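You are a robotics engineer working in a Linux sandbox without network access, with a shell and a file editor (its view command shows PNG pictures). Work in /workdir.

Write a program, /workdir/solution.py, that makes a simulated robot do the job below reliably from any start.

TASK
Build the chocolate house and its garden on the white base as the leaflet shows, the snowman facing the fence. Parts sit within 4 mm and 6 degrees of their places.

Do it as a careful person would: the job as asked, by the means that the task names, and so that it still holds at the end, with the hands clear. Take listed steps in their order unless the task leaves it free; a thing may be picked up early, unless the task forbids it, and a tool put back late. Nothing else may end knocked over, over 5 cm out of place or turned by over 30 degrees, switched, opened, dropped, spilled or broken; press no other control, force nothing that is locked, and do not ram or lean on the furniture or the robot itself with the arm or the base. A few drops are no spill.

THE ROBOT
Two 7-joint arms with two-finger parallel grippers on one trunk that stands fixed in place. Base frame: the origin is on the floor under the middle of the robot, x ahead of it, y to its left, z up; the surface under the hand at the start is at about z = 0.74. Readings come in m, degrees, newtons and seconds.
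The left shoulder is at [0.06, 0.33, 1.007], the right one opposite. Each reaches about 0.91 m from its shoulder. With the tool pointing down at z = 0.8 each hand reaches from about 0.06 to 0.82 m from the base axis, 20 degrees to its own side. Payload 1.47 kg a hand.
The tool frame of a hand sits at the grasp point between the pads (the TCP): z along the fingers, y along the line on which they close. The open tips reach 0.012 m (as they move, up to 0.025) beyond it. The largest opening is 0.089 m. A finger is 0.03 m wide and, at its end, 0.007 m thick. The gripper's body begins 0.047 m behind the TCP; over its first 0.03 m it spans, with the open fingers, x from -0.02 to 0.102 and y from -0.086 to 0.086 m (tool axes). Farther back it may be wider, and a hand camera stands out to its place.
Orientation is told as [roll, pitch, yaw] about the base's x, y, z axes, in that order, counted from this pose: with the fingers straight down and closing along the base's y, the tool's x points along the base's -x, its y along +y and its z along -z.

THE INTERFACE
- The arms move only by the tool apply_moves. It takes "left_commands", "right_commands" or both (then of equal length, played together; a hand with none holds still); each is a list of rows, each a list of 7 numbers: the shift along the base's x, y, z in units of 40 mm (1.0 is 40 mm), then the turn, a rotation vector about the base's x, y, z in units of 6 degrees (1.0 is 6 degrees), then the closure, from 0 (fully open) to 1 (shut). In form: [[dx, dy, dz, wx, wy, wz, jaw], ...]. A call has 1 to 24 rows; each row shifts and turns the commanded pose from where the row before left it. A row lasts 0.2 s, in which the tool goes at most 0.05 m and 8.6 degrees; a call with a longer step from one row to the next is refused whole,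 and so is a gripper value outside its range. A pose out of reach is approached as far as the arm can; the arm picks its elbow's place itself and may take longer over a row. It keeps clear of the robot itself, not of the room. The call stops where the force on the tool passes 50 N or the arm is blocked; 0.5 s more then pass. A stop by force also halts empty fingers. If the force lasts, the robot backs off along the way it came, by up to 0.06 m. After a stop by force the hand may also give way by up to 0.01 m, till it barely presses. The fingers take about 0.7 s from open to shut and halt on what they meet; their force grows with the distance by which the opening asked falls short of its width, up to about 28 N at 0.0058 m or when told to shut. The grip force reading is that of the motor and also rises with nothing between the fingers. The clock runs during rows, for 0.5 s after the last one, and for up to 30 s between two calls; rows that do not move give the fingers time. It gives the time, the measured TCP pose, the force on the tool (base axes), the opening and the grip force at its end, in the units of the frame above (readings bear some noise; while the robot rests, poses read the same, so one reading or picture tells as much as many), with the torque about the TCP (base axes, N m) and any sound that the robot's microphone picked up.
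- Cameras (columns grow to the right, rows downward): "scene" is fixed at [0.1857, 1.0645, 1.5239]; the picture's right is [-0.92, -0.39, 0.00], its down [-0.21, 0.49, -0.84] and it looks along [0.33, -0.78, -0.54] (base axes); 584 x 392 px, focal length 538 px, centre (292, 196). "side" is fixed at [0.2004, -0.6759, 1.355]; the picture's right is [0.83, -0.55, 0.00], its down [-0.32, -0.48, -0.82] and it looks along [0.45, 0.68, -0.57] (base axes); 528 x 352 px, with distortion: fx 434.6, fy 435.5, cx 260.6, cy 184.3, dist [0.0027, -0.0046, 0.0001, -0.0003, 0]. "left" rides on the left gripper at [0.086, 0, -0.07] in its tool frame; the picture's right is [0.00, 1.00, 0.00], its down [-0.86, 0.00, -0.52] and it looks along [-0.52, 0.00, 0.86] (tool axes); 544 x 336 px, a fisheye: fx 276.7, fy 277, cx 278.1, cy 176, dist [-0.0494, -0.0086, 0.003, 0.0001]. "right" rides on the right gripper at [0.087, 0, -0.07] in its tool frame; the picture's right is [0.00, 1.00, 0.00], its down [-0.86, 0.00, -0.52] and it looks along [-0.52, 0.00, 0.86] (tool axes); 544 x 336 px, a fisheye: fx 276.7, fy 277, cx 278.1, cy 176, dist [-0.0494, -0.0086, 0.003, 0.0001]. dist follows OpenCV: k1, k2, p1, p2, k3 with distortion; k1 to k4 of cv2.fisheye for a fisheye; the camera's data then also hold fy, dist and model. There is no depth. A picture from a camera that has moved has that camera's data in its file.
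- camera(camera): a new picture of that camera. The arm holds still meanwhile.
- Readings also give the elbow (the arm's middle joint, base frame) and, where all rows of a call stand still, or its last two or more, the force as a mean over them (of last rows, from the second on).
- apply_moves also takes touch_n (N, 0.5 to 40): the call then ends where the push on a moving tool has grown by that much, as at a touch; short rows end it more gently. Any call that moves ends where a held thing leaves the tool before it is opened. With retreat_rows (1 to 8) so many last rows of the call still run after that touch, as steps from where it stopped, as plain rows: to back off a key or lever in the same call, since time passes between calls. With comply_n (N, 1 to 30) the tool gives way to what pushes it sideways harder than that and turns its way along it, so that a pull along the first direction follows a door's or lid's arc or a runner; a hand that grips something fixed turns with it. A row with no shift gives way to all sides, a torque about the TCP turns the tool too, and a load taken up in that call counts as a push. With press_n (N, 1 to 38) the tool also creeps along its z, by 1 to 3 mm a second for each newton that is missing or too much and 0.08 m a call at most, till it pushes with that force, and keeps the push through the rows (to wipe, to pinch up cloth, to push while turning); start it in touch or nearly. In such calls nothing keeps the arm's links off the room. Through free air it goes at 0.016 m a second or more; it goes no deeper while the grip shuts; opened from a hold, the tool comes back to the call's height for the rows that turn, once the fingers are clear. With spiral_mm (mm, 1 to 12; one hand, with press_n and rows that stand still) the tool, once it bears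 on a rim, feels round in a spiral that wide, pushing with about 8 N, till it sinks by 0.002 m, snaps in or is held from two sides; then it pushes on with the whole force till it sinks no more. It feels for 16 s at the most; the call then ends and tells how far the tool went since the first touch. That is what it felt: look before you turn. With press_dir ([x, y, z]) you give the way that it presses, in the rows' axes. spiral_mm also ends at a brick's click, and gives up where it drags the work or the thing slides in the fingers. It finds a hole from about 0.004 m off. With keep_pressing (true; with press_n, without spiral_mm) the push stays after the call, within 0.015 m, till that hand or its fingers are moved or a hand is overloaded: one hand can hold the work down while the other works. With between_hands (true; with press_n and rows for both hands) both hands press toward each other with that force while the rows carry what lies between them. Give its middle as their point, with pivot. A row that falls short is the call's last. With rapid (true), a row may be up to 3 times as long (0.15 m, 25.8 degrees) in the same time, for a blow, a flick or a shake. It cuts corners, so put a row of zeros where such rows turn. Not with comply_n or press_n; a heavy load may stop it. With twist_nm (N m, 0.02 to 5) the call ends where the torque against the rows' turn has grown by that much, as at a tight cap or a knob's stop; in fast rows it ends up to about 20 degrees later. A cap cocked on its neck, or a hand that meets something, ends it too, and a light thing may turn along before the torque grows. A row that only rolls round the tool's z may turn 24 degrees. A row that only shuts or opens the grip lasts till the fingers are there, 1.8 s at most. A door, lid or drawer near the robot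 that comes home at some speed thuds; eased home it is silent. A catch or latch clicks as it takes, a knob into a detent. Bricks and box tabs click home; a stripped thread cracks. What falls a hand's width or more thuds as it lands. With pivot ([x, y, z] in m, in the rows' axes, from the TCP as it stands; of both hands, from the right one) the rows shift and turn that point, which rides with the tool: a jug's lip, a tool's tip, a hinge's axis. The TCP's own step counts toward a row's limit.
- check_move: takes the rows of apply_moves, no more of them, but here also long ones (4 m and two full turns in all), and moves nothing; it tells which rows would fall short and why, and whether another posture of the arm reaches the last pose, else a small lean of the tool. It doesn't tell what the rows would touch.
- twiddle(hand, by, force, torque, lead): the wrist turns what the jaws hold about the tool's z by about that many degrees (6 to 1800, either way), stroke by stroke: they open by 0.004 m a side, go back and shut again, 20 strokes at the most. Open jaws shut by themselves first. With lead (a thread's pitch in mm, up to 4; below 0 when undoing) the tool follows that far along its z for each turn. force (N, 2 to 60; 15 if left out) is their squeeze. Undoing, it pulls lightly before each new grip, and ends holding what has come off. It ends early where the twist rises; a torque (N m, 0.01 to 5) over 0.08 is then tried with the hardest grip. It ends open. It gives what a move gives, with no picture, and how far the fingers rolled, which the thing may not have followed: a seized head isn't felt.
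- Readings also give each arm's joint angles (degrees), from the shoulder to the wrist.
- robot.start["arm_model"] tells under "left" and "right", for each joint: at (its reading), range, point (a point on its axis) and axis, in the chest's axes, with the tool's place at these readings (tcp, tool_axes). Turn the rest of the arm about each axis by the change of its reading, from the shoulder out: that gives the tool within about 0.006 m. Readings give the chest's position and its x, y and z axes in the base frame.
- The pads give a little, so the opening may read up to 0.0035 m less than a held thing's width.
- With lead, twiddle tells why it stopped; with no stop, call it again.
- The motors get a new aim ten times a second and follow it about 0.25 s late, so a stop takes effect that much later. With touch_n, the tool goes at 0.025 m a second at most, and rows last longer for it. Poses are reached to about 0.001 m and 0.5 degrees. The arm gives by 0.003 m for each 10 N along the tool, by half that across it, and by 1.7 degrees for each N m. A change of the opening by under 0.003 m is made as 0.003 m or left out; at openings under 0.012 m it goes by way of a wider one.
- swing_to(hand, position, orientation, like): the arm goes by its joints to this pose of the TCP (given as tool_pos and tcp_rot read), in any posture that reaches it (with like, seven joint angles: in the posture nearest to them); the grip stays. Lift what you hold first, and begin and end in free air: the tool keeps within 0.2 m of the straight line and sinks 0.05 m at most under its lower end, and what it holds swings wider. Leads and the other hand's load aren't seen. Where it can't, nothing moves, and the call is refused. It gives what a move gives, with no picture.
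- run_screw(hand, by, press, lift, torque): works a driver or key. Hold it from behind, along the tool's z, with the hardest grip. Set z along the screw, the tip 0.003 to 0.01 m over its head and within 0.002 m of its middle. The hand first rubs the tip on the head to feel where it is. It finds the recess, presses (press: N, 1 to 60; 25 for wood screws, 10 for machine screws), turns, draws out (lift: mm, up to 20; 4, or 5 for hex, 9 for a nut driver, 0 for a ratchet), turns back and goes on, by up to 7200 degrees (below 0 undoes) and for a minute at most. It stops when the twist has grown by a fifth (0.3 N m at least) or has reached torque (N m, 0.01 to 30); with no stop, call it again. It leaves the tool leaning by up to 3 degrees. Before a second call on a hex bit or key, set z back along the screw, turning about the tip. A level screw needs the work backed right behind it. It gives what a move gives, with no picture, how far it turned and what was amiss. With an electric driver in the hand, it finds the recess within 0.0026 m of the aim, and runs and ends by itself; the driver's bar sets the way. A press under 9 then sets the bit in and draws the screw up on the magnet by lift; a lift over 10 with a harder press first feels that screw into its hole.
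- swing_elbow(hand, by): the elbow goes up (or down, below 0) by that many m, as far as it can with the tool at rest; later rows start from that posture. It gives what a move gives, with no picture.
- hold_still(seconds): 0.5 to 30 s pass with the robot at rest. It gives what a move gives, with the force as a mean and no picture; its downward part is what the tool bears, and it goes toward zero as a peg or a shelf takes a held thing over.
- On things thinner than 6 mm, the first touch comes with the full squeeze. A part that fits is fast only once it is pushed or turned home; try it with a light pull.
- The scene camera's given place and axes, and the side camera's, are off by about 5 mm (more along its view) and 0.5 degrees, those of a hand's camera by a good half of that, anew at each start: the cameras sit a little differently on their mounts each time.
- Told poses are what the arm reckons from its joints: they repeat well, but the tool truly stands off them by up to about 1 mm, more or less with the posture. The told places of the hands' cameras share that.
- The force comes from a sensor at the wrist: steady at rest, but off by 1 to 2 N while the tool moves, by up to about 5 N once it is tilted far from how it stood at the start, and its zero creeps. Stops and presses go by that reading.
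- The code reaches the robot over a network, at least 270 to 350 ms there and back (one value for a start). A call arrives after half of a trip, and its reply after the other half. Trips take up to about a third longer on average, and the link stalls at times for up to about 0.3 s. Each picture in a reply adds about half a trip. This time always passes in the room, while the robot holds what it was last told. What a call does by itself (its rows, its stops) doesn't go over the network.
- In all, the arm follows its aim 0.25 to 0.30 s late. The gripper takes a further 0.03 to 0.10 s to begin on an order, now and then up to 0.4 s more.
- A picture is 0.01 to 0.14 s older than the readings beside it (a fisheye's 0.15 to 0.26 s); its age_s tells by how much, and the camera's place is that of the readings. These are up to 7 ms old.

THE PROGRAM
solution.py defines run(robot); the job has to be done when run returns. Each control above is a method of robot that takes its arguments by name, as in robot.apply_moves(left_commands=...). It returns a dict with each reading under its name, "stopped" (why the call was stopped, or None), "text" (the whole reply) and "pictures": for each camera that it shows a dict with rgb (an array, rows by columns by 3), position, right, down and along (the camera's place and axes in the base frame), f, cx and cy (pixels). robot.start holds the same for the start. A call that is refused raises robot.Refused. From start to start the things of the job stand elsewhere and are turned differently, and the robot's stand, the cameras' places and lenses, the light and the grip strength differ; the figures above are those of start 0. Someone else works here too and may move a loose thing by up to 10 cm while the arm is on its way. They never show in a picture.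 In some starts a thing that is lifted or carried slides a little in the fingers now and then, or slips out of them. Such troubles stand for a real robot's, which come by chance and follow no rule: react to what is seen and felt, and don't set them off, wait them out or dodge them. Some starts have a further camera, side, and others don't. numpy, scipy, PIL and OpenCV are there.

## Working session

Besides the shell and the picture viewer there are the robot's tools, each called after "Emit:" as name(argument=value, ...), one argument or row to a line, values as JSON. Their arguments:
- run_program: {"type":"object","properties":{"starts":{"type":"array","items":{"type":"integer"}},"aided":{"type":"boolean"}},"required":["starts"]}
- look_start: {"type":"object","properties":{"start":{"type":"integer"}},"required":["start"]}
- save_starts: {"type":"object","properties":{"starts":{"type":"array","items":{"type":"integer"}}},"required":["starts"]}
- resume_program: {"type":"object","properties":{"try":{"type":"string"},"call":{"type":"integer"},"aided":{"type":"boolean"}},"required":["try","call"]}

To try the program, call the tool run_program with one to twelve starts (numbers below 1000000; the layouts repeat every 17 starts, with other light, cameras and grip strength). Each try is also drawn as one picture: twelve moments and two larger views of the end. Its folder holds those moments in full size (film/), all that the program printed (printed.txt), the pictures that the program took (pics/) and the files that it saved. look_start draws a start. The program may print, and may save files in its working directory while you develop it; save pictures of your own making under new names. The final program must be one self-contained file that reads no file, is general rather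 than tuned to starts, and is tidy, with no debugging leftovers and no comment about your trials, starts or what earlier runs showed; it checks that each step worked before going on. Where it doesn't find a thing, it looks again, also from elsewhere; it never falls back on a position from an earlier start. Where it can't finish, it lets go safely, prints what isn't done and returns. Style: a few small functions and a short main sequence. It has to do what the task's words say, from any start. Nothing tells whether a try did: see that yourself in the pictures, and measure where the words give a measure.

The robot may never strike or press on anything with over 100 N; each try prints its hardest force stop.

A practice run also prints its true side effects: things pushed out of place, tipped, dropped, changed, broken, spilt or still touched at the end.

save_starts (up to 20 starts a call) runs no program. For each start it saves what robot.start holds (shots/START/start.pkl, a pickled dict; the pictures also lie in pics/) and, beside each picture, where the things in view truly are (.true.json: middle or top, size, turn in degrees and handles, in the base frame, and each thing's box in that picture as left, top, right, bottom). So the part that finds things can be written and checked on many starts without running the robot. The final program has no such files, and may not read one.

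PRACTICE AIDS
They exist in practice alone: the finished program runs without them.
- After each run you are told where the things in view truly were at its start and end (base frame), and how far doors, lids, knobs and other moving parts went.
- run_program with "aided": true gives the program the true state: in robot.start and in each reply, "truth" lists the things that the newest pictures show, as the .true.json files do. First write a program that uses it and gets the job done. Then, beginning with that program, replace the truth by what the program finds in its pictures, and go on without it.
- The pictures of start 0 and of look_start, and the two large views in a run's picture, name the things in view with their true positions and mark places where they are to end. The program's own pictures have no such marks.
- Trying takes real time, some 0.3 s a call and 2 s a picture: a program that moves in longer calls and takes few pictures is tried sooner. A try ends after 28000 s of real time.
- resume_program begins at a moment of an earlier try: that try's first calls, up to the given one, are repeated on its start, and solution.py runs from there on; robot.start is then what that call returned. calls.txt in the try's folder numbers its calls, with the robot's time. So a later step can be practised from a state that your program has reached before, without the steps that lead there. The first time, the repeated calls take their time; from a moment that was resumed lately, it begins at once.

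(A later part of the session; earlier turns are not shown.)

Emit:
run_program(
  starts=[0,4,2,6],
  aided=true,
)

```text
start 0: the program ran to its end; ended at 667 s after 424 calls; force stops 0; side effects: house ridge broken; house head broken; picture: runs/016_start0/film.png
truly, at the start (base frame, m): snow base middle [0.586, 0.114, 0.748], turned -95.0 degrees; gable wall middle [0.588, 0.344, 0.796], turned -91.0 degrees; gable wall middle [0.546, 0.345, 0.796], turned -91.0 degrees; side wall middle [0.504, 0.345, 0.776], turned -91.0 degrees; side wall middle [0.462, 0.346, 0.776], turned -91.0 degrees; door slab middle [0.42, 0.346, 0.774], turned -91.0 degrees; fir tree middle [0.686, -0.099, 0.79], turned -90.0 degrees; fir tree middle [0.687, -0.193, 0.79], turned -90.0 degrees; fence panel middle [0.642, -0.1, 0.766], turned -90.0 degrees; fence panel middle [0.643, -0.194, 0.766], turned -90.0 degrees; roof slab middle [0.767, -0.052, 0.755], turned 180.0 degrees; candy stick middle [0.59, -0.075, 0.776], turned -90.0 degrees; roof slab middle [0.763, 0.105, 0.755], turned -161.0 degrees; candy stick middle [0.59, -0.121, 0.776], turned -90.0 degrees; wafer roll middle [0.532, -0.147, 0.762], turned 0.0 degrees; snowman body middle [0.758, -0.299, 0.759], turned 118.0 degrees
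truly, at the end (base frame, m): snow base middle [0.586, 0.114, 0.748], turned -95.0 degrees; gable wall middle [0.588, 0.344, 0.796], turned -91.0 degrees; gable wall middle [0.546, 0.345, 0.796], turned -91.0 degrees; side wall middle [0.504, 0.345, 0.776], turned -91.0 degrees; side wall middle [0.462, 0.346, 0.776], turned -91.0 degrees; door slab middle [0.42, 0.346, 0.774], turned -91.0 degrees; fir tree middle [0.686, -0.099, 0.79], turned -90.0 degrees; fir tree middle [0.687, -0.193, 0.79], turned -90.0 degrees; fence panel middle [0.642, -0.1, 0.766], turned -90.0 degrees; fence panel middle [0.643, -0.193, 0.766], turned -90.0 degrees; roof slab middle [0.767, -0.052, 0.755], turned 180.0 degrees; candy stick middle [0.59, -0.075, 0.776], turned -90.0 degrees; roof slab middle [0.763, 0.105, 0.755], turned -161.0 degrees; candy stick middle [0.59, -0.121, 0.776], turned -90.0 degrees; wafer roll middle [0.533, -0.147, 0.762], turned 1.0 degrees; snowman body middle [0.757, -0.299, 0.759], turned 114.0 degrees

calls 424 pics 73 sim 666 real 1181

start 4: the program ran to its end; ended at 681 s after 423 calls; force stops 0; side effects: house ridge broken; picture: runs/016_start4/film.png
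truly, at the start (base frame, m): snow base middle [0.541, 0.009, 0.748], turned 154.0 degrees; gable wall middle [0.763, 0.268, 0.796], turned -83.0 degrees; gable wall middle [0.721, 0.263, 0.796], turned -83.0 degrees; side wall middle [0.68, 0.258, 0.776], turned -83.0 degrees; side wall middle [0.638, 0.253, 0.776], turned -83.0 degrees; door slab middle [0.596, 0.249, 0.774], turned -83.0 degrees; fir tree middle [0.615, -0.211, 0.79], turned -89.0 degrees; fir tree middle [0.616, -0.305, 0.79], turned -89.0 degrees; fence panel middle [0.571, -0.212, 0.766], turned -89.0 degrees; fence panel middle [0.572, -0.306, 0.766], turned -89.0 degrees; roof slab middle [0.767, -0.054, 0.755], turned -174.0 degrees; candy stick middle [0.519, -0.188, 0.776], turned -89.0 degrees; roof slab middle [0.759, 0.094, 0.755], turned -176.0 degrees; candy stick middle [0.519, -0.234, 0.776], turned -89.0 degrees; wafer roll middle [0.461, -0.261, 0.762], turned 1.0 degrees; snowman body middle [0.662, -0.442, 0.759], turned 44.0 degrees
truly, at the end (base frame, m): snow base middle [0.541, 0.009, 0.748], turned 154.0 degrees; gable wall middle [0.763, 0.268, 0.796], turned -83.0 degrees; gable wall middle [0.721, 0.263, 0.796], turned -83.0 degrees; side wall middle [0.68, 0.258, 0.776], turned -83.0 degrees; side wall middle [0.638, 0.253, 0.776], turned -83.0 degrees; door slab middle [0.596, 0.249, 0.774], turned -83.0 degrees; fir tree middle [0.615, -0.211, 0.79], turned -89.0 degrees; fir tree middle [0.616, -0.305, 0.79], turned -89.0 degrees; fence panel middle [0.571, -0.212, 0.766], turned -89.0 degrees; fence panel middle [0.572, -0.306, 0.766], turned -89.0 degrees; roof slab middle [0.767, -0.054, 0.755], turned -174.0 degrees; candy stick middle [0.518, -0.188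, 0.776], turned -89.0 degrees; roof slab middle [0.759, 0.094, 0.755], turned -176.0 degrees; candy stick middle [0.519, -0.234, 0.776], turned -89.0 degrees; wafer roll middle [0.46, -0.261, 0.762], turned 1.0 degrees; snowman body middle [0.661, -0.441, 0.759], turned 37.0 degrees

calls 423 pics 73 sim 681 real 1184

start 2: the program ran to its end; ended at 692 s after 426 calls; force stops 0; side effects: house ridge broken; picture: runs/016_start2/film.png
truly, at the start (base frame, m): snow base middle [0.561, 0.106, 0.748], turned -90.0 degrees; gable wall middle [0.565, 0.372, 0.796], turned -100.0 degrees; gable wall middle [0.524, 0.379, 0.796], turned -100.0 degrees; side wall middle [0.482, 0.387, 0.776], turned -100.0 degrees; side wall middle [0.441, 0.394, 0.776], turned -100.0 degrees; door slab middle [0.4, 0.401, 0.774], turned -100.0 degrees; fir tree middle [0.567, -0.099, 0.79], turned -91.0 degrees; fir tree middle [0.564, -0.193, 0.79], turned -91.0 degrees; fence panel middle [0.523, -0.098, 0.766], turned -91.0 degrees; fence panel middle [0.52, -0.192, 0.766], turned -91.0 degrees; roof slab middle [0.716, 0.026, 0.755], turned 179.0 degrees; candy stick middle [0.471, -0.072, 0.776], turned -91.0 degrees; roof slab middle [0.361, 0.14, 0.755], turned -3.0 degrees; candy stick middle [0.47, -0.118, 0.776], turned -91.0 degrees; wafer roll middle [0.411, -0.142, 0.762], turned -1.0 degrees; snowman body middle [0.686, -0.138, 0.759], turned -59.0 degrees
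truly, at the end (base frame, m): snow base middle [0.561, 0.106, 0.748], turned -90.0 degrees; gable wall middle [0.565, 0.372, 0.796], turned -100.0 degrees; gable wall middle [0.524, 0.379, 0.796], turned -100.0 degrees; side wall middle [0.482, 0.387, 0.776], turned -100.0 degrees; side wall middle [0.441, 0.394, 0.776], turned -100.0 degrees; door slab middle [0.4, 0.401, 0.774], turned -100.0 degrees; fir tree middle [0.567, -0.1, 0.79], turned -92.0 degrees; fir tree middle [0.564, -0.194, 0.79], turned -92.0 degrees; fence panel middle [0.523, -0.098, 0.766], turned -92.0 degrees; fence panel middle [0.52, -0.192, 0.766], turned -92.0 degrees; roof slab middle [0.716, 0.026, 0.755], turned 179.0 degrees; candy stick middle [0.472, -0.072, 0.776], turned -92.0 degrees; roof slab middle [0.361, 0.14, 0.755], turned -3.0 degrees; candy stick middle [0.47, -0.118, 0.776], turned -92.0 degrees; wafer roll middle [0.411, -0.141, 0.762], turned -2.0 degrees; snowman body middle [0.686, -0.136, 0.759], turned -54.0 degrees

calls 426 pics 73 sim 692 real 1231

start 6: the program ran to its end; ended at 652 s after 429 calls; force stops 0; side effects: none; picture: runs/016_start6/film.png
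truly, at the start (base frame, m): snow base middle [0.496, -0.001, 0.748], turned 28.0 degrees; gable wall middle [0.576, 0.283, 0.796], turned -84.0 degrees; gable wall middle [0.535, 0.279, 0.796], turned -84.0 degrees; side wall middle [0.493, 0.275, 0.776], turned -84.0 degrees; side wall middle [0.451, 0.27, 0.776], turned -84.0 degrees; door slab middle [0.409, 0.266, 0.774], turned -84.0 degrees; fir tree middle [0.639, -0.224, 0.79], turned -91.0 degrees; fir tree middle [0.637, -0.318, 0.79], turned -91.0 degrees; fence panel middle [0.595, -0.223, 0.766], turned -91.0 degrees; fence panel middle [0.593, -0.317, 0.766], turned -91.0 degrees; roof slab middle [0.73, -0.072, 0.755], turned -179.0 degrees; candy stick middle [0.544, -0.197, 0.776], turned -91.0 degrees; roof slab middle [0.721, 0.08, 0.755], turned -172.0 degrees; candy stick middle [0.543, -0.243, 0.776], turned -91.0 degrees; wafer roll middle [0.484, -0.268, 0.762], turned -1.0 degrees; snowman body middle [0.581, -0.423, 0.759], turned -38.0 degrees
truly, at the end (base frame, m): snow base middle [0.496, -0.001, 0.748], turned 28.0 degrees; gable wall middle [0.576, 0.283, 0.796], turned -84.0 degrees; gable wall middle [0.535, 0.279, 0.796], turned -84.0 degrees; side wall middle [0.493, 0.275, 0.776], turned -84.0 degrees; side wall middle [0.451, 0.27, 0.776], turned -84.0 degrees; door slab middle [0.409, 0.266, 0.774], turned -84.0 degrees; fir tree middle [0.639, -0.224, 0.79], turned -91.0 degrees; fir tree middle [0.637, -0.318, 0.79], turned -91.0 degrees; fence panel middle [0.595, -0.223, 0.766], turned -91.0 degrees; fence panel middle [0.593, -0.317, 0.766], turned -91.0 degrees; roof slab middle [0.73, -0.072, 0.755], turned -179.0 degrees; candy stick middle [0.543, -0.197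, 0.776], turned -91.0 degrees; roof slab middle [0.721, 0.08, 0.755], turned -172.0 degrees; candy stick middle [0.543, -0.243, 0.776], turned -91.0 degrees; wafer roll middle [0.484, -0.268, 0.762], turned -1.0 degrees; snowman body middle [0.581, -0.423, 0.759], turned -42.0 degrees

calls 429 pics 74 sim 652 real 1182
```

```bash
cd /workdir/runs; python3 - <<'E'
import re
for s in (0,4,2,6):
    print('==',s); last=None
    for l in open(f'016_start{s}/log.txt'):
        if ' SEQ ' in l:
            w=l.split(); key=(w[2],w[3]); f=l.split(' | ')
            if key!=last: print('\n' if last else '',*key,end=': ')
            last=key; z=re.findall(r'-?\d+\.\d*',f[3])
            print(w[4],f[1],f[2][2:].strip().split('/')[-1]+('!' if '!' in f[2] else ''),('z'+z[2] if len(z)>2 else ''),end=' ; ')
    print()
E
```

```text
== 0
 wafer 12.05: 12.2/0.1@1.3 12.2/0.4 0.0 z0.5 ; 12.2/0.2@1.3 12.2/0.5 0.1 z0.5 ; 11.9/0.7@1.4 11.9/1.1 0.8 z4.5 ; 12.2/0.9@1.3 12.2/0.7 0.7 z2.5 ; 12.2/0.9@1.3 12.2/0.7 0.7 z3.5 ; 12.2/0.1@1.3 12.2/0.4 0.6 z3.5 ; 
 wafer 11.6: 11.9/1.4@1.3 11.9/1.1 1.3 z4.5 ; 11.9/0.7@1.3 11.9/0.6 0.9 z3.5 ; 11.9/0.6@1.3 11.9/0.1 0.3 z4.5 ; 11.5/1.4@1.3 11.5/1.1 1.2 z4.5 ; 11.9/0.7@1.3 11.9/0.8 0.6 z3.5 ; 11.9/0.5@1.3 11.9/0.8 0.2 z3.5 ; 
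 wafer 11.1: 10.8/0.0@1.8 10.8/0.1 0.0 z-0.5 ; 10.8/0.1@1.3 10.8/0.1 0.1 z-0.5 ; 10.8/0.0@1.3 10.8/0.1 0.1 z-0.5 ; 10.8/0.0@1.3 10.8/0.1 0.0 z-0.5 ; 10.8/0.1@1.3 10.8/0.0 0.1 z-0.5 ; 10.8/0.0@1.3 10.8/0.0 0.1 z-0.5 ; 
 wafer 12.05: 11.9/0.1@1.3 11.9/0.0 0.0 z-0.5 ; 
 body 34: 33.8/0.7@1.3 33.8/0.4 0.2 z3.1 ; 33.8/0.4@1.3 33.8/0.1 0.0 z0.1 ; 33.8/0.1@1.3 33.8/0.1 0.0 z0.1 ; 
 body 33: 33.1/0.7@1.3 33.1/0.5 0.6 z3.1 ; 33.5/0.5@1.3 33.5/0.6 0.4 z3.1 ; 33.5/0.4@1.3 33.5/0.1 0.4 z3.1 ; 33.1/1.1@1.3 33.1/1.1 1.2 z3.1 ; 33.1/0.9@1.3 33.1/0.5 0.5 z3.1 ; 
 body 32.2: 32.8/1.6@1.9 32.8/0.8 1.1 z4.1 ; 32.8/0.9@1.3 32.8/0.8 0.5 z4.1 ; 32.8/1.4@1.3 32.8/1.3 1.5 z3.1 ; 32.8/0.9@1.3 32.8/0.9 1.3 z3.1 ; 32.8/2.1@1.3 32.8/1.6 2.0 z4.1 ; 
 body 34: 34.6/0.1@1.3 34.6/0.1 0.0 z0.1 ; 
 head 15: 15.5/0.3@1.3 15.5/0.6 0.1  ; 15.1/2.1@1.7 15.1/1.7 1.3  ; 15.5/0.8@1.3 15.5/0.7 0.8  ; 
 head 14.2: 14.4/19.7@1.4 14.8/1.2 0.4!  ; 14.8/2.1@1.5 14.4/2.0 1.7  ; 14.4/3.1@1.5 14.4/3.1 2.9  ; 14.8/0.9@1.3 14.8/1.2 1.0  ; 14.8/0.2@1.3 14.8/0.8 0.4  ; 
 head 13.4: 14.0/2.7@2.1 14.0/2.4 2.4  ; 14.4/0.5@1.3 14.4/1.3 0.8  ; 14.0/2.6@1.3 14.0/1.7 1.5  ; 14.0/2.2@1.3 14.0/2.8 2.7  ; 14.0/1.5@2.0 14.0/1.1 1.0  ; 
 head 15: 14.0/3.3@1.5 14.0/2.7 2.8  ; 
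== 4
 wafer 12.05: 12.0/0.8@1.4 12.0/0.8 0.7 z3.6 ; 12.3/0.6@1.3 12.3/0.7 1.4 z4.6 ; 12.7/1.0@1.4 12.7/0.9 0.7 z4.6 ; 12.0/0.6@1.4 12.0/0.8 1.2 z4.6 ; 12.3/0.8@1.3 12.3/0.8 0.8 z2.6 ; 12.3/0.2@1.4 12.3/0.4 1.2 z3.6 ; 
 wafer 11.6: 12.0/1.0@1.3 12.0/1.0 0.7 z2.6 ; 9.6/20.2@1.3 11.6/0.1 0.0! z-0.4 ; 11.6/0.0@1.3 11.6/0.1 0.0 z-0.4 ; 11.6/0.0@1.4 11.6/0.1 0.2 z-0.4 ; 11.6/0.2@1.3 11.6/0.0 0.1 z-0.4 ; 11.6/0.0@1.3 11.6/0.1 0.1 z-0.4 ; 
 wafer 11.1: 10.8/0.0@1.3 10.8/0.1 0.1 z-0.4 ; 10.8/0.0@1.8 10.8/0.1 0.0 z-0.4 ; 11.2/1.2@1.3 11.2/1.3 1.1 z2.6 ; 11.2/0.8@1.3 11.2/0.6 1.2 z3.6 ; 11.6/0.3@1.4 11.6/0.3 0.2 z-0.4 ; 11.2/0.0@1.3 11.2/0.1 0.1 z-0.4 ; 
 wafer 12.05: 12.3/0.2@1.4 12.3/0.0 0.1 z-0.4 ; 
 body 34: 34.5/0.6@1.4 34.5/0.6 0.0 z-0. ; 34.5/0.1@1.4 34.5/0.0 0.0 z-0. ; 34.5/0.1@1.3 34.5/0.0 0.0 z-0. ; 
 body 33: 34.1/0.1@1.4 34.1/0.9 0.8 z3. ; 33.5/1.3@1.3 33.5/1.1 1.5 z3. ; 33.5/0.7@1.4 33.5/0.7 0.7 z3. ; 33.5/0.4@1.4 33.5/0.8 0.0 z3. ; 33.1/1.7@1.7 33.1/1.0 1.7 z4. ; 
 body 32.2: 33.1/2.1@1.3 33.1/2.1 2.2 z3. ; 32.8/3.0@1.3 32.8/2.1 1.5 z4. ; 32.8/1.6@2.0 32.8/1.5 1.3 z3. ; 32.8/2.5@1.3 32.8/2.1 2.0 z3. ; 33.1/1.2@1.3 33.1/1.1 1.1 z3. ; 
 body 34: 34.1/0.1@1.3 34.1/0.1 0.0 z-1. ; 
 head 15: 15.6/1.7@1.3 15.6/2.2 2.0  ; 15.6/2.9@1.3 15.6/2.1 2.5  ; 16.0/0.9@1.3 16.0/0.9 1.0  ; 
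 head 14.2: 15.6/3.7@1.4 15.6/3.9 3.8  ; 15.6/2.8@1.4 15.6/2.6 3.0  ; 15.6/2.8@1.3 15.6/2.7 3.1  ; 15.6/3.0@1.3 15.6/3.0 2.8  ; 15.6/2.8@1.3 15.6/2.9 2.7  ; 
 head 13.4: 15.6/4.3@1.5 15.6/3.9 4.3  ; 15.6/5.4@1.4 15.6/5.2 5.2  ; 15.6/5.3@1.4 15.6/5.5 4.9  ; 15.6/5.6@1.3 15.6/5.4 5.3  ; 15.2/7.1@1.3 15.2/7.0 6.9  ; 
 head 15: 15.6/2.4@1.4 15.6/1.8 2.2  ; 
== 2
 wafer 12.05: 12.0/0.3@1.4 12.0/0.6 1.2 z4.9 ; 12.0/0.9@1.3 12.0/0.7 0.8 z4.9 ; 12.4/0.2@1.3 12.4/0.6 0.2 z3.9 ; 12.4/0.6@1.3 12.4/0.5 0.1 z2.9 ; 12.0/0.4@1.3 11.5/0.4 0.6 z4.9 ; 12.0/1.1@1.4 12.0/0.3 0.4 z4.9 ; 
 wafer 11.6: 11.5/0.9@1.3 11.5/1.3 1.3 z4.9 ; 12.0/1.1@1.3 12.0/0.4 1.2 z5.9 ; 12.4/0.8@1.3 12.0/1.2 0.0 z5.9 ; 11.5/1.4@1.3 11.5/0.9 1.6 z4.9 ; 12.0/0.9@1.3 12.0/0.8 1.0 z4.9 ; 12.0/0.5@1.3 12.0/0.1 0.0 z5.9 ; 
 wafer 11.1: 11.5/1.6@1.3 11.5/1.8 1.7 z4.9 ; 10.8/0.0@1.9 10.8/0.1 0.1 z0.9 ; 10.8/0.0@1.3 10.8/0.0 0.1 z0.9 ; 10.8/0.1@1.3 10.8/0.0 0.0 z0.9 ; 11.3/1.3@1.3 11.3/1.1 1.0 z3.9 ; 11.5/1.4@1.3 11.5/1.0 1.1 z4.9 ; 
 wafer 12.05: 12.4/0.0@1.3 12.4/0.0 0.1 z0.9 ; 
 body 34: 34.5/0.5@1.3 34.5/1.0 0.8 z3.3 ; 34.5/0.8@1.3 34.5/1.0 0.5 z3.3 ; 34.7/0.4@1.3 34.7/0.0 0.1 z3.3 ; 
 body 33: 34.0/2.1@1.5 34.0/2.3 1.8 z3.3 ; 34.0/1.4@1.9 34.0/2.0 2.5 z4.3 ; 34.0/1.8@1.3 34.0/2.0 2.4 z3.3 ; 34.0/1.4@1.9 34.0/1.3 1.7 z3.3 ; 34.0/2.0@1.5 34.0/2.4 2.5 z3.3 ; 
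 body 32.2: 33.6/2.4@1.9 34.0/3.2 2.3 z4.3 ; 34.0/3.0@1.4 34.0/3.1 2.6 z3.3 ; 34.0/2.5@1.3 34.0/2.4 2.9 z4.3 ; 34.0/2.9@1.5 34.0/3.1 2.3 z2.3 ; 33.6/2.5@1.3 33.6/2.1 2.6 z4.3 ; 
 body 34: 34.5/0.4@1.3 34.5/0.6 0.0 z4.3 ; 
 head 15: 15.6/0.5@1.3 15.6/0.3 0.4  ; 15.6/0.3@1.3 15.6/0.2 0.2  ; 15.6/0.0@1.3 15.6/0.1 0.1  ; 
 head 14.2: 14.5/27.1@1.3 14.7/0.9 1.1!  ; 14.5/1.2@1.3 14.5/1.5 1.5  ; 14.7/0.5@1.4 14.7/0.6 1.0  ; 14.5/2.2@1.3 14.5/2.1 1.9  ; 14.7/1.0@1.3 14.7/1.2 0.1  ; 
 head 13.4: 14.0/0.6@2.0 14.5/0.9 0.7  ; 14.0/2.1@1.3 14.0/1.5 2.2  ; 14.0/2.8@1.4 14.0/2.5 2.7  ; 14.5/1.1@1.6 14.5/0.7 1.5  ; 14.0/2.1@1.3 14.0/3.0 2.4  ; 
 head 15: 14.7/0.1@1.4 14.7/0.0 0.0  ; 
== 6
 wafer 12.05: 12.6/0.9@1.2 12.6/0.9 1.2 z5.2 ; 12.9/0.3@1.3 12.9/0.4 0.4 z3.2 ; 12.9/0.4@1.2 12.9/0.4 0.2 z0.2 ; 12.6/1.4@1.3 12.6/1.0 1.0 z4.2 ; 12.6/0.8@1.2 12.6/0.4 0.4 z2.2 ; 12.6/0.2@1.2 12.6/0.8 0.6 z2.2 ; 
 wafer 11.6: 11.8/0.8@1.2 11.8/0.4 1.4 z4.2 ; 11.5/1.2@1.3 11.5/1.0 1.2 z5.2 ; 11.8/0.6@1.2 11.8/0.4 0.7 z4.2 ; 11.5/0.5@1.2 11.5/0.8 1.6 z5.2 ; 11.8/0.2@1.2 11.8/0.8 1.1 z4.2 ; 11.5/0.8@1.3 11.5/1.3 1.8 z3.2 ; 
 wafer 11.1: 11.5/1.4@1.2 11.5/2.1 1.4 z4.2 ; 14.4/0.1@1.8 10.7/0.6 0.1! z0.2 ; 10.7/0.1@1.2 10.7/0.4 0.0 z0.2 ; 10.7/0.0@1.3 10.7/0.0 0.1 z0.2 ; 11.1/0.5@1.3 11.1/0.4 0.2 z0.2 ; 10.7/0.1@1.2 10.7/0.0 0.0 z0.2 ; 
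 wafer 12.05: 11.8/0.1@1.4 11.8/0.1 0.1 z0.2 ; 
 body 34: 34.0/0.7@1.2 34.0/0.0 0.6 z4.4 ; 34.0/0.3@1.2 34.0/0.1 0.0 z-0.6 ; 34.0/0.0@1.2 34.0/0.0 0.0 z0.4 ; 
 body 33: 33.7/0.7@1.3 33.7/0.5 0.4 z3.4 ; 33.7/1.0@1.2 33.7/0.3 0.6 z4.4 ; 33.3/1.0@1.2 33.3/1.6 1.4 z4.4 ; 33.7/0.6@1.2 33.7/0.4 0.2 z4.4 ; 33.7/0.2@1.2 33.7/0.2 0.3 z4.4 ; 
 body 32.2: 32.6/12.0@1.3 33.3/1.4 1.6! z1.4 ; 33.3/1.9@1.3 33.3/1.5 1.5 z3.4 ; 33.3/1.9@1.3 33.3/2.1 1.3 z3.4 ; 33.3/2.7@1.2 33.3/1.8 2.6 z3.4 ; 33.3/2.2@1.3 33.3/1.8 2.7 z4.4 ; 
 body 34: 33.7/0.1@1.2 33.7/0.1 0.1 z-0.6 ; 
 head 15: 15.5/2.2@1.2 15.5/1.6 1.5  ; 15.5/2.1@1.3 15.5/2.1 1.9  ; 15.5/1.6@1.3 15.5/1.9 2.0  ; 
 head 14.2: 15.9/2.6@1.2 15.9/2.0 2.4  ; 15.5/2.2@1.2 15.5/1.8 2.3  ; 15.9/2.4@1.3 15.9/1.6 1.7  ; 15.5/2.0@1.2 15.5/2.5 1.6  ; 15.9/1.9@1.2 15.9/2.3 2.5  ; 
 head 13.4: 15.5/3.3@1.3 15.5/3.5 3.3  ; 15.5/4.1@1.2 15.5/4.3 4.0  ; 15.5/3.7@1.4 15.5/4.3 3.8  ; 15.5/4.5@1.3 15.5/4.1 3.5  ; 15.5/4.6@1.2 15.5/4.1 4.2  ; 
 head 15: 15.9/1.7@1.2 15.9/1.3 0.5  ; 
```

```bash
cd /workdir; ls; ls src dev; wc -l src/*.py; cat dev/build.sh; cat src/a_geometry.py src/b_kit.py
```

```text
__pycache__
dev
pics
runs
shots
solution.py
src
start0
v
dev:
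ba.py
ba2.py
build.sh
cam.py
core.py
e1.py
e2.py
e3.py
e4.py
e5.py
e6.py
e7.py
hook.py
kin.py
lay.py
lib0.py
show.py
src_013
t_col.py
t_dims.py
t_face.py
t_find.py
t_hand.py
t_lie.py
t_p3.py
t_plan.py
t_rack.py
t_search.py
t_tray.py
tools.py
v1.py
v2.py
v3.py
v4.py
v5.py
x1.py
x2.py
x3.py
x4.py
x5.py
x6.py

src:
a_geometry.py
b_kit.py
c_vision.py
d_arm.py
e_parts.py
f_scene.py
g_plan.py
h_job.py
  224 src/a_geometry.py
   55 src/b_kit.py
  313 src/c_vision.py
  224 src/d_arm.py
   85 src/e_parts.py
  155 src/f_scene.py
  104 src/g_plan.py
  198 src/h_job.py
 1358 total
#!/bin/bash
# usage: build.sh [extra files]
cd /workdir; cat src/*.py "$@" > solution.py; cat src/*.py > dev/core.py; python3 -m py_compile solution.py && wc -l solution.py
"""Build the chocolate house and its garden, in the order of the leaflet.

Lengths are in mm, angles in degrees and poses are 4 x 4 matrices in the robot's base frame.
"""
import collections
import contextlib
import functools
import itertools

import cv2
import numpy as np
from numpy.linalg import inv, norm
from scipy import ndimage
from scipy.optimize import least_squares
from scipy.spatial import ConvexHull
from scipy.spatial.transform import Rotation


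class Trouble(Exception):
    """A step did not work."""


class Lost(Trouble):
    """A thing is not where it was thought to be."""

    def __init__(self, thing):
        super().__init__(f"the {thing.name} is not where it was")
        self.thing = thing


# ---------------------------------------------------------------- poses

def shift(x=0.0, y=0.0, z=0.0):
    pose = np.eye(4)
    pose[:3, 3] = x, y, z
    return pose


def twist(step):
    """The pose given by a shift and a rotation vector."""
    pose = shift(*step[:3])
    pose[:3, :3] = Rotation.from_rotvec(step[3:6], degrees=True).as_matrix()
    return pose


def untwist(pose):
    return np.r_[pose[:3, 3], Rotation.from_matrix(pose[:3, :3]).as_rotvec(degrees=True)]


def turn(axis, angle):
    return twist(angle * np.eye(6)[3 + "xyz".index(axis)])


def carry(pose, points):
    return points @ pose[:3, :3].T + pose[:3, 3]


def unit(vectors):
    return vectors / (norm(vectors, axis=-1, keepdims=True) + 1e-12)


def bearing(vector):
    return np.degrees(np.arctan2(vector[1], vector[0]))


def sine(angle):
    return np.sin(np.radians(angle))


def gap(start, goal):
    """Shift and turn from one pose to another, in the base's axes."""
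    return np.r_[goal[:3, 3] - start[:3, 3], untwist(goal @ inv(start))[3:]]


def stepped(pose, step):
    """The pose shifted, and turned about its own origin, in the base's axes."""
    return shift(*pose[:3, 3]) @ twist(step) @ shift(*-pose[:3, 3]) @ pose


DOWN = turn("y", 180)


# ---------------------------------------------------------------- shapes

class Solid:
    """A convex solid: its bounding planes and points along its edges."""

    def __init__(self, corners, colour=None, spacing=2.5):
        self.corners, self.colour = np.array(corners, float), colour
        hull = ConvexHull(self.corners)
        self.planes = np.unique(hull.equations.round(5), axis=0)
        self.middle = self.corners.mean(0)
        self.radius = norm(self.corners - self.middle, axis=1).max()
        edges = []
        for face, others in enumerate(hull.neighbors):
            for corner, other in enumerate(others):
                first, second = hull.equations[[face, other], :3]
                if face < other and first @ second < 0.9999:
                    a, b = self.corners[np.delete(hull.simplices[face], corner)]
                    edges += [[p, unit(b - a), first, second, first + second] for p in dots(a, b, spacing)]
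        self.edges = np.array(edges)

    def entry(self, origin, rays):
        """How far along each unit ray the solid begins; infinite for a miss."""
        found = np.full(len(rays), np.inf)
        near = norm(np.cross(rays, self.middle - origin), axis=1) < self.radius
        slope = rays[near] @ self.planes[:, :3].T + 1e-12
        length = -(self.planes @ np.r_[origin, 1]) / slope
        enter = np.where(slope < 0, length, -np.inf).max(1)
        leave = np.where(slope > 0, length, np.inf).min(1)
        found[near] = np.where((enter < leave) & (enter > 0), enter, np.inf)
        return found

    def depths(self, points):
        """How far each point lies outside; below zero within."""
        return (points @ self.planes[:, :3].T + self.planes[:, 3]).max(1)

    def distance(self, points, limit=30.0):
        return self.depths(points[norm(points - self.middle, axis=1) < self.radius + limit]).min(initial=limit)


class Shape:
    """Convex solids joined rigidly.

    Marks are edges drawn on a face; they stand in for the outline. A round shape names the axis it is round about."""

    def __init__(self, solids, marks=None, axis=None):
        self.solids, self.marks = solids, marks
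        self.telling = np.array([name != axis for name in "xyz"])
        self.edges = np.concatenate([solid.edges for solid in solids])
        self.points = self.edges[:, 0]
        self.middle = (self.points.min(0) + self.points.max(0)) / 2


class Thing:
    """A shape at a pose. It moves along with its carrier, if it has one."""

    def __init__(self, name, shape, pose=np.eye(4), carrier=None):
        self.name, self.shape, self.local, self.carrier = name, shape, pose, carrier
        self.upright = True

    @property
    def pose(self):
        return self.local if self.carrier is None else self.carrier.pose @ self.local

    @pose.setter
    def pose(self, pose):
        self.local = pose if self.carrier is None else inv(self.carrier.pose) @ pose

    @property
    def middle(self):
        return carry(self.pose, self.shape.middle)

    def put_on(self, carrier):
        pose = self.pose
        self.carrier = carrier
        self.pose = pose

    def spans(self, doubt):
        """How far it may be off along and about its own axes."""
        moving, turning = ((1, 1, 0), (0, 0, 0.5)) if self.upright else (np.ones(3), np.ones(3))
        return doubt * np.r_[moving, turning * self.shape.telling]

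    def at(self, pose):
        return Thing(self.name, self.shape, pose)

    def entry(self, origin, rays):
        local = inv(self.pose)
        origin, rays = carry(local, origin), rays @ local[:3, :3].T
        return np.min([solid.entry(origin, rays) for solid in self.shape.solids], axis=0)

    def distance(self, other):
        """The clearance to another thing, up to 30 mm; below zero where they overlap."""
        found = []
        for a, b in ((self, other), (other, self)):
            points = carry(inv(a.pose) @ b.pose, b.shape.points)
            found += [solid.distance(points) for solid in a.shape.solids]
        return min(found)


def dots(a, b, spacing):
    count = max(1, round(norm(b - a) / spacing))
    return a + (np.arange(count)[:, None] + 0.5) / count * (b - a)


def box(xs, ys, zs, colour=None, spacing=2.5):
    return Solid(list(itertools.product(xs, ys, zs)), colour, spacing)


def plate(outline, colour, thickness=7.0, x=0.0):
    """A convex outline in x and z, given thickness along y."""
    return Solid([(x + u, y, v) for u, v in outline for y in (-thickness / 2, thickness / 2)], colour)


def mirrored(half):
    return half + [(-u, v) for u, v in half if u]


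def turned(profile, colour, sides=20):
    """A convex profile of (radius, z) swept round the z axis."""
    angles = np.arange(sides) * 2 * np.pi / sides
    return Solid([(r * np.cos(a), r * np.sin(a), z) for r, z in profile for a in angles], colour)


def ball(radius, height, colour, top=80):
    angles = np.radians(np.linspace(-80, top, 11))
    return turned([(radius * np.cos(a), height + radius * np.sin(a)) for a in angles], colour)


def rim(corners, z, spacing=3.0):
    """Edge marks round a level polygon; the dark side is to the left of its course."""
    corners = np.array([(x, y, z) for x, y in corners], float)
    up, marks = np.array([0.0, 0.0, 1.0]), []
    for a, b in zip(corners, np.roll(corners, -1, axis=0)):
        marks += [[p, unit(b - a), up, -up, np.cross(up, unit(b - a))] for p in dots(a, b, spacing)]
    return np.array(marks)


def oblong(x, y, half_x, half_y):
    return [(x - half_x, y - half_y), (x + half_x, y - half_y), (x + half_x, y + half_y), (x - half_x, y + half_y)]


def circle(x, y, radius, sides=16):
    return [(x + radius * np.cos(a), y + radius * np.sin(a)) for a in np.arange(sides) * 2 * np.pi / sides]


# ---------------------------------------------------------------- the kit
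# A part's origin is the middle of its foot. The base's origin is the middle of its top, with the fence toward -y.

BOARD, SOCKET = 16.0, 10.0
SLOPE = np.degrees(np.arctan(0.75))

SLOTS = [(0, -24.5, 50.35, 3.85), (0, 68.5, 50.35, 3.85), (-46.5, 22, 3.85, 40.85), (46.5, 22, 3.85, 40.85),
         (0, -34.5, 14.35, 3.85), (-101, 45, 9.35, 3.85), (101, 45, 9.35, 3.85),
         (-80, -74, 35.35, 3.85), (80, -74, 35.35, 3.85)]
HOLES = [(97, -25, 6.45), (-26, -74, 5.45), (26, -74, 5.45)]

SLAB = box((-130, 130), (-90, 90), (-BOARD, 0), "white", 5)
BASE = Shape([SLAB], np.concatenate([rim(oblong(*slot), 0) for slot in SLOTS] + [rim(circle(*hole), 0) for hole in HOLES]
                                    + [SLAB.edges[SLAB.edges[:, 0, 2] > -0.1]]))
RACK = Shape([box((-70, 70), (-108, 108), (-BOARD, 0), spacing=8)])
TRAY = Shape([box((-97, 97), (-104, 100), (-BOARD, 0), spacing=8)])
GABLE = Shape([plate(mirrored([(50, 0), (50, 62.5), (0, 100)]), "brown")]
              + [plate([(side * u, v) for u, v in outline], "brown") for side in (-1, 1) for outline in
                 ([(50, 50), (58.5, 50), (57, 57.3), (50, 62.5)], [(58.5, 50), (65.4, 60), (61.2, 62.9), (57, 57.3)])])
WALL = Shape([plate(mirrored([(40.5, 0), (40.5, 61)]), "brown")])
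DOOR = Shape([plate(mirrored([(14, 0)] + circle(0, 42, 14)[:4] + [(0, 56)]), "red")])
ROOF = Shape([box((-34, 34), (-61, 61), (3.7, 10.7), "dark"), plate([(20, 10.7), (0, 31), (-20, 10.7)], "brown", 24)])
WAFER = Shape([Solid([(x, y, z) for x in (-60, 60) for y, z in circle(0, 6.5, 6.5, 20)], "board")], axis="x")
TREE = Shape([plate(mirrored(half), "green") for half in
              ([(9, 0), (9, 18)], [(25, 18), (12, 42)], [(19, 42), (8, 63)], [(13.5, 63), (0, 88)])])
BODY = Shape([ball(17.7, 23, "cream", 66), turned([(6, 0), (6, 7)], "cream")], axis="z")
HEAD = Shape([ball(12, 18.3, None), turned([(3.5, 0), (3.5, 8)], None), turned([(12.5, 28), (12.5, 30)], "dark"),
              turned([(8, 30), (8, 41)], "dark"),
              Solid([(x, -11, z) for x, z in circle(0, 18.3, 2, 8)] + [(0, -20, 18.3)], None, 1)], axis="z")
STICK = Shape([turned([(5, 0), (5, 60)], "candy")], axis="z")
FENCE = Shape([plate(mirrored([(7, 0), (7, 33), (0, 40)]), "orange", x=x) for x in range(-28, 29, 14)])
BEYOND = Shape([box((-2000, 2000), (-2000, 2000), (-1000, 0), spacing=4000)])


@functools.lru_cache(None)
def hand_shape(opening):
    """The gripper with its camera and wrist, in the tool's frame."""
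    half = opening / 2
    tip = fingertip(opening)
    finger = [(half, tip), (half + 7, tip), (half + 32, tip - 59), (half + 26, tip - 68), (half, tip - 45)]
    knuckle = [(half + 32, tip - 59), (60 + 0.31 * opening, -42 - 0.28 * opening), (62, -85), (20, -80)]
    solids = [Solid([(x, side * y, z) for x in (-width, width) for y, z in outline], spacing=4)
              for side in (-1, 1) for outline, width in ((finger, 15.5), (knuckle, 9))]
    body = [(x, y, z) for xs, half_y, z in (((-22, 30), 42, -47), ((-34, 38), 52, -62), ((-45, 45), 52, -270))
            for x in xs for y in (-half_y, half_y)]
    camera = [(x, y, z) for x, z in ((74, -78), (90, -58), (112, -80), (45, -140), (35, -125)) for y in (-15, 15)]
    return Shape(solids + [Solid(body, spacing=6), Solid(camera, spacing=5),
                           box((-64, -34), (-20, 20), (-125, -78), spacing=5)])


def fingertip(opening):
    """How far the tips reach beyond the TCP; the fingers ride on a parallelogram."""
    return np.sqrt(55 ** 2 - (opening / 2 - 9) ** 2) - 29.9
```

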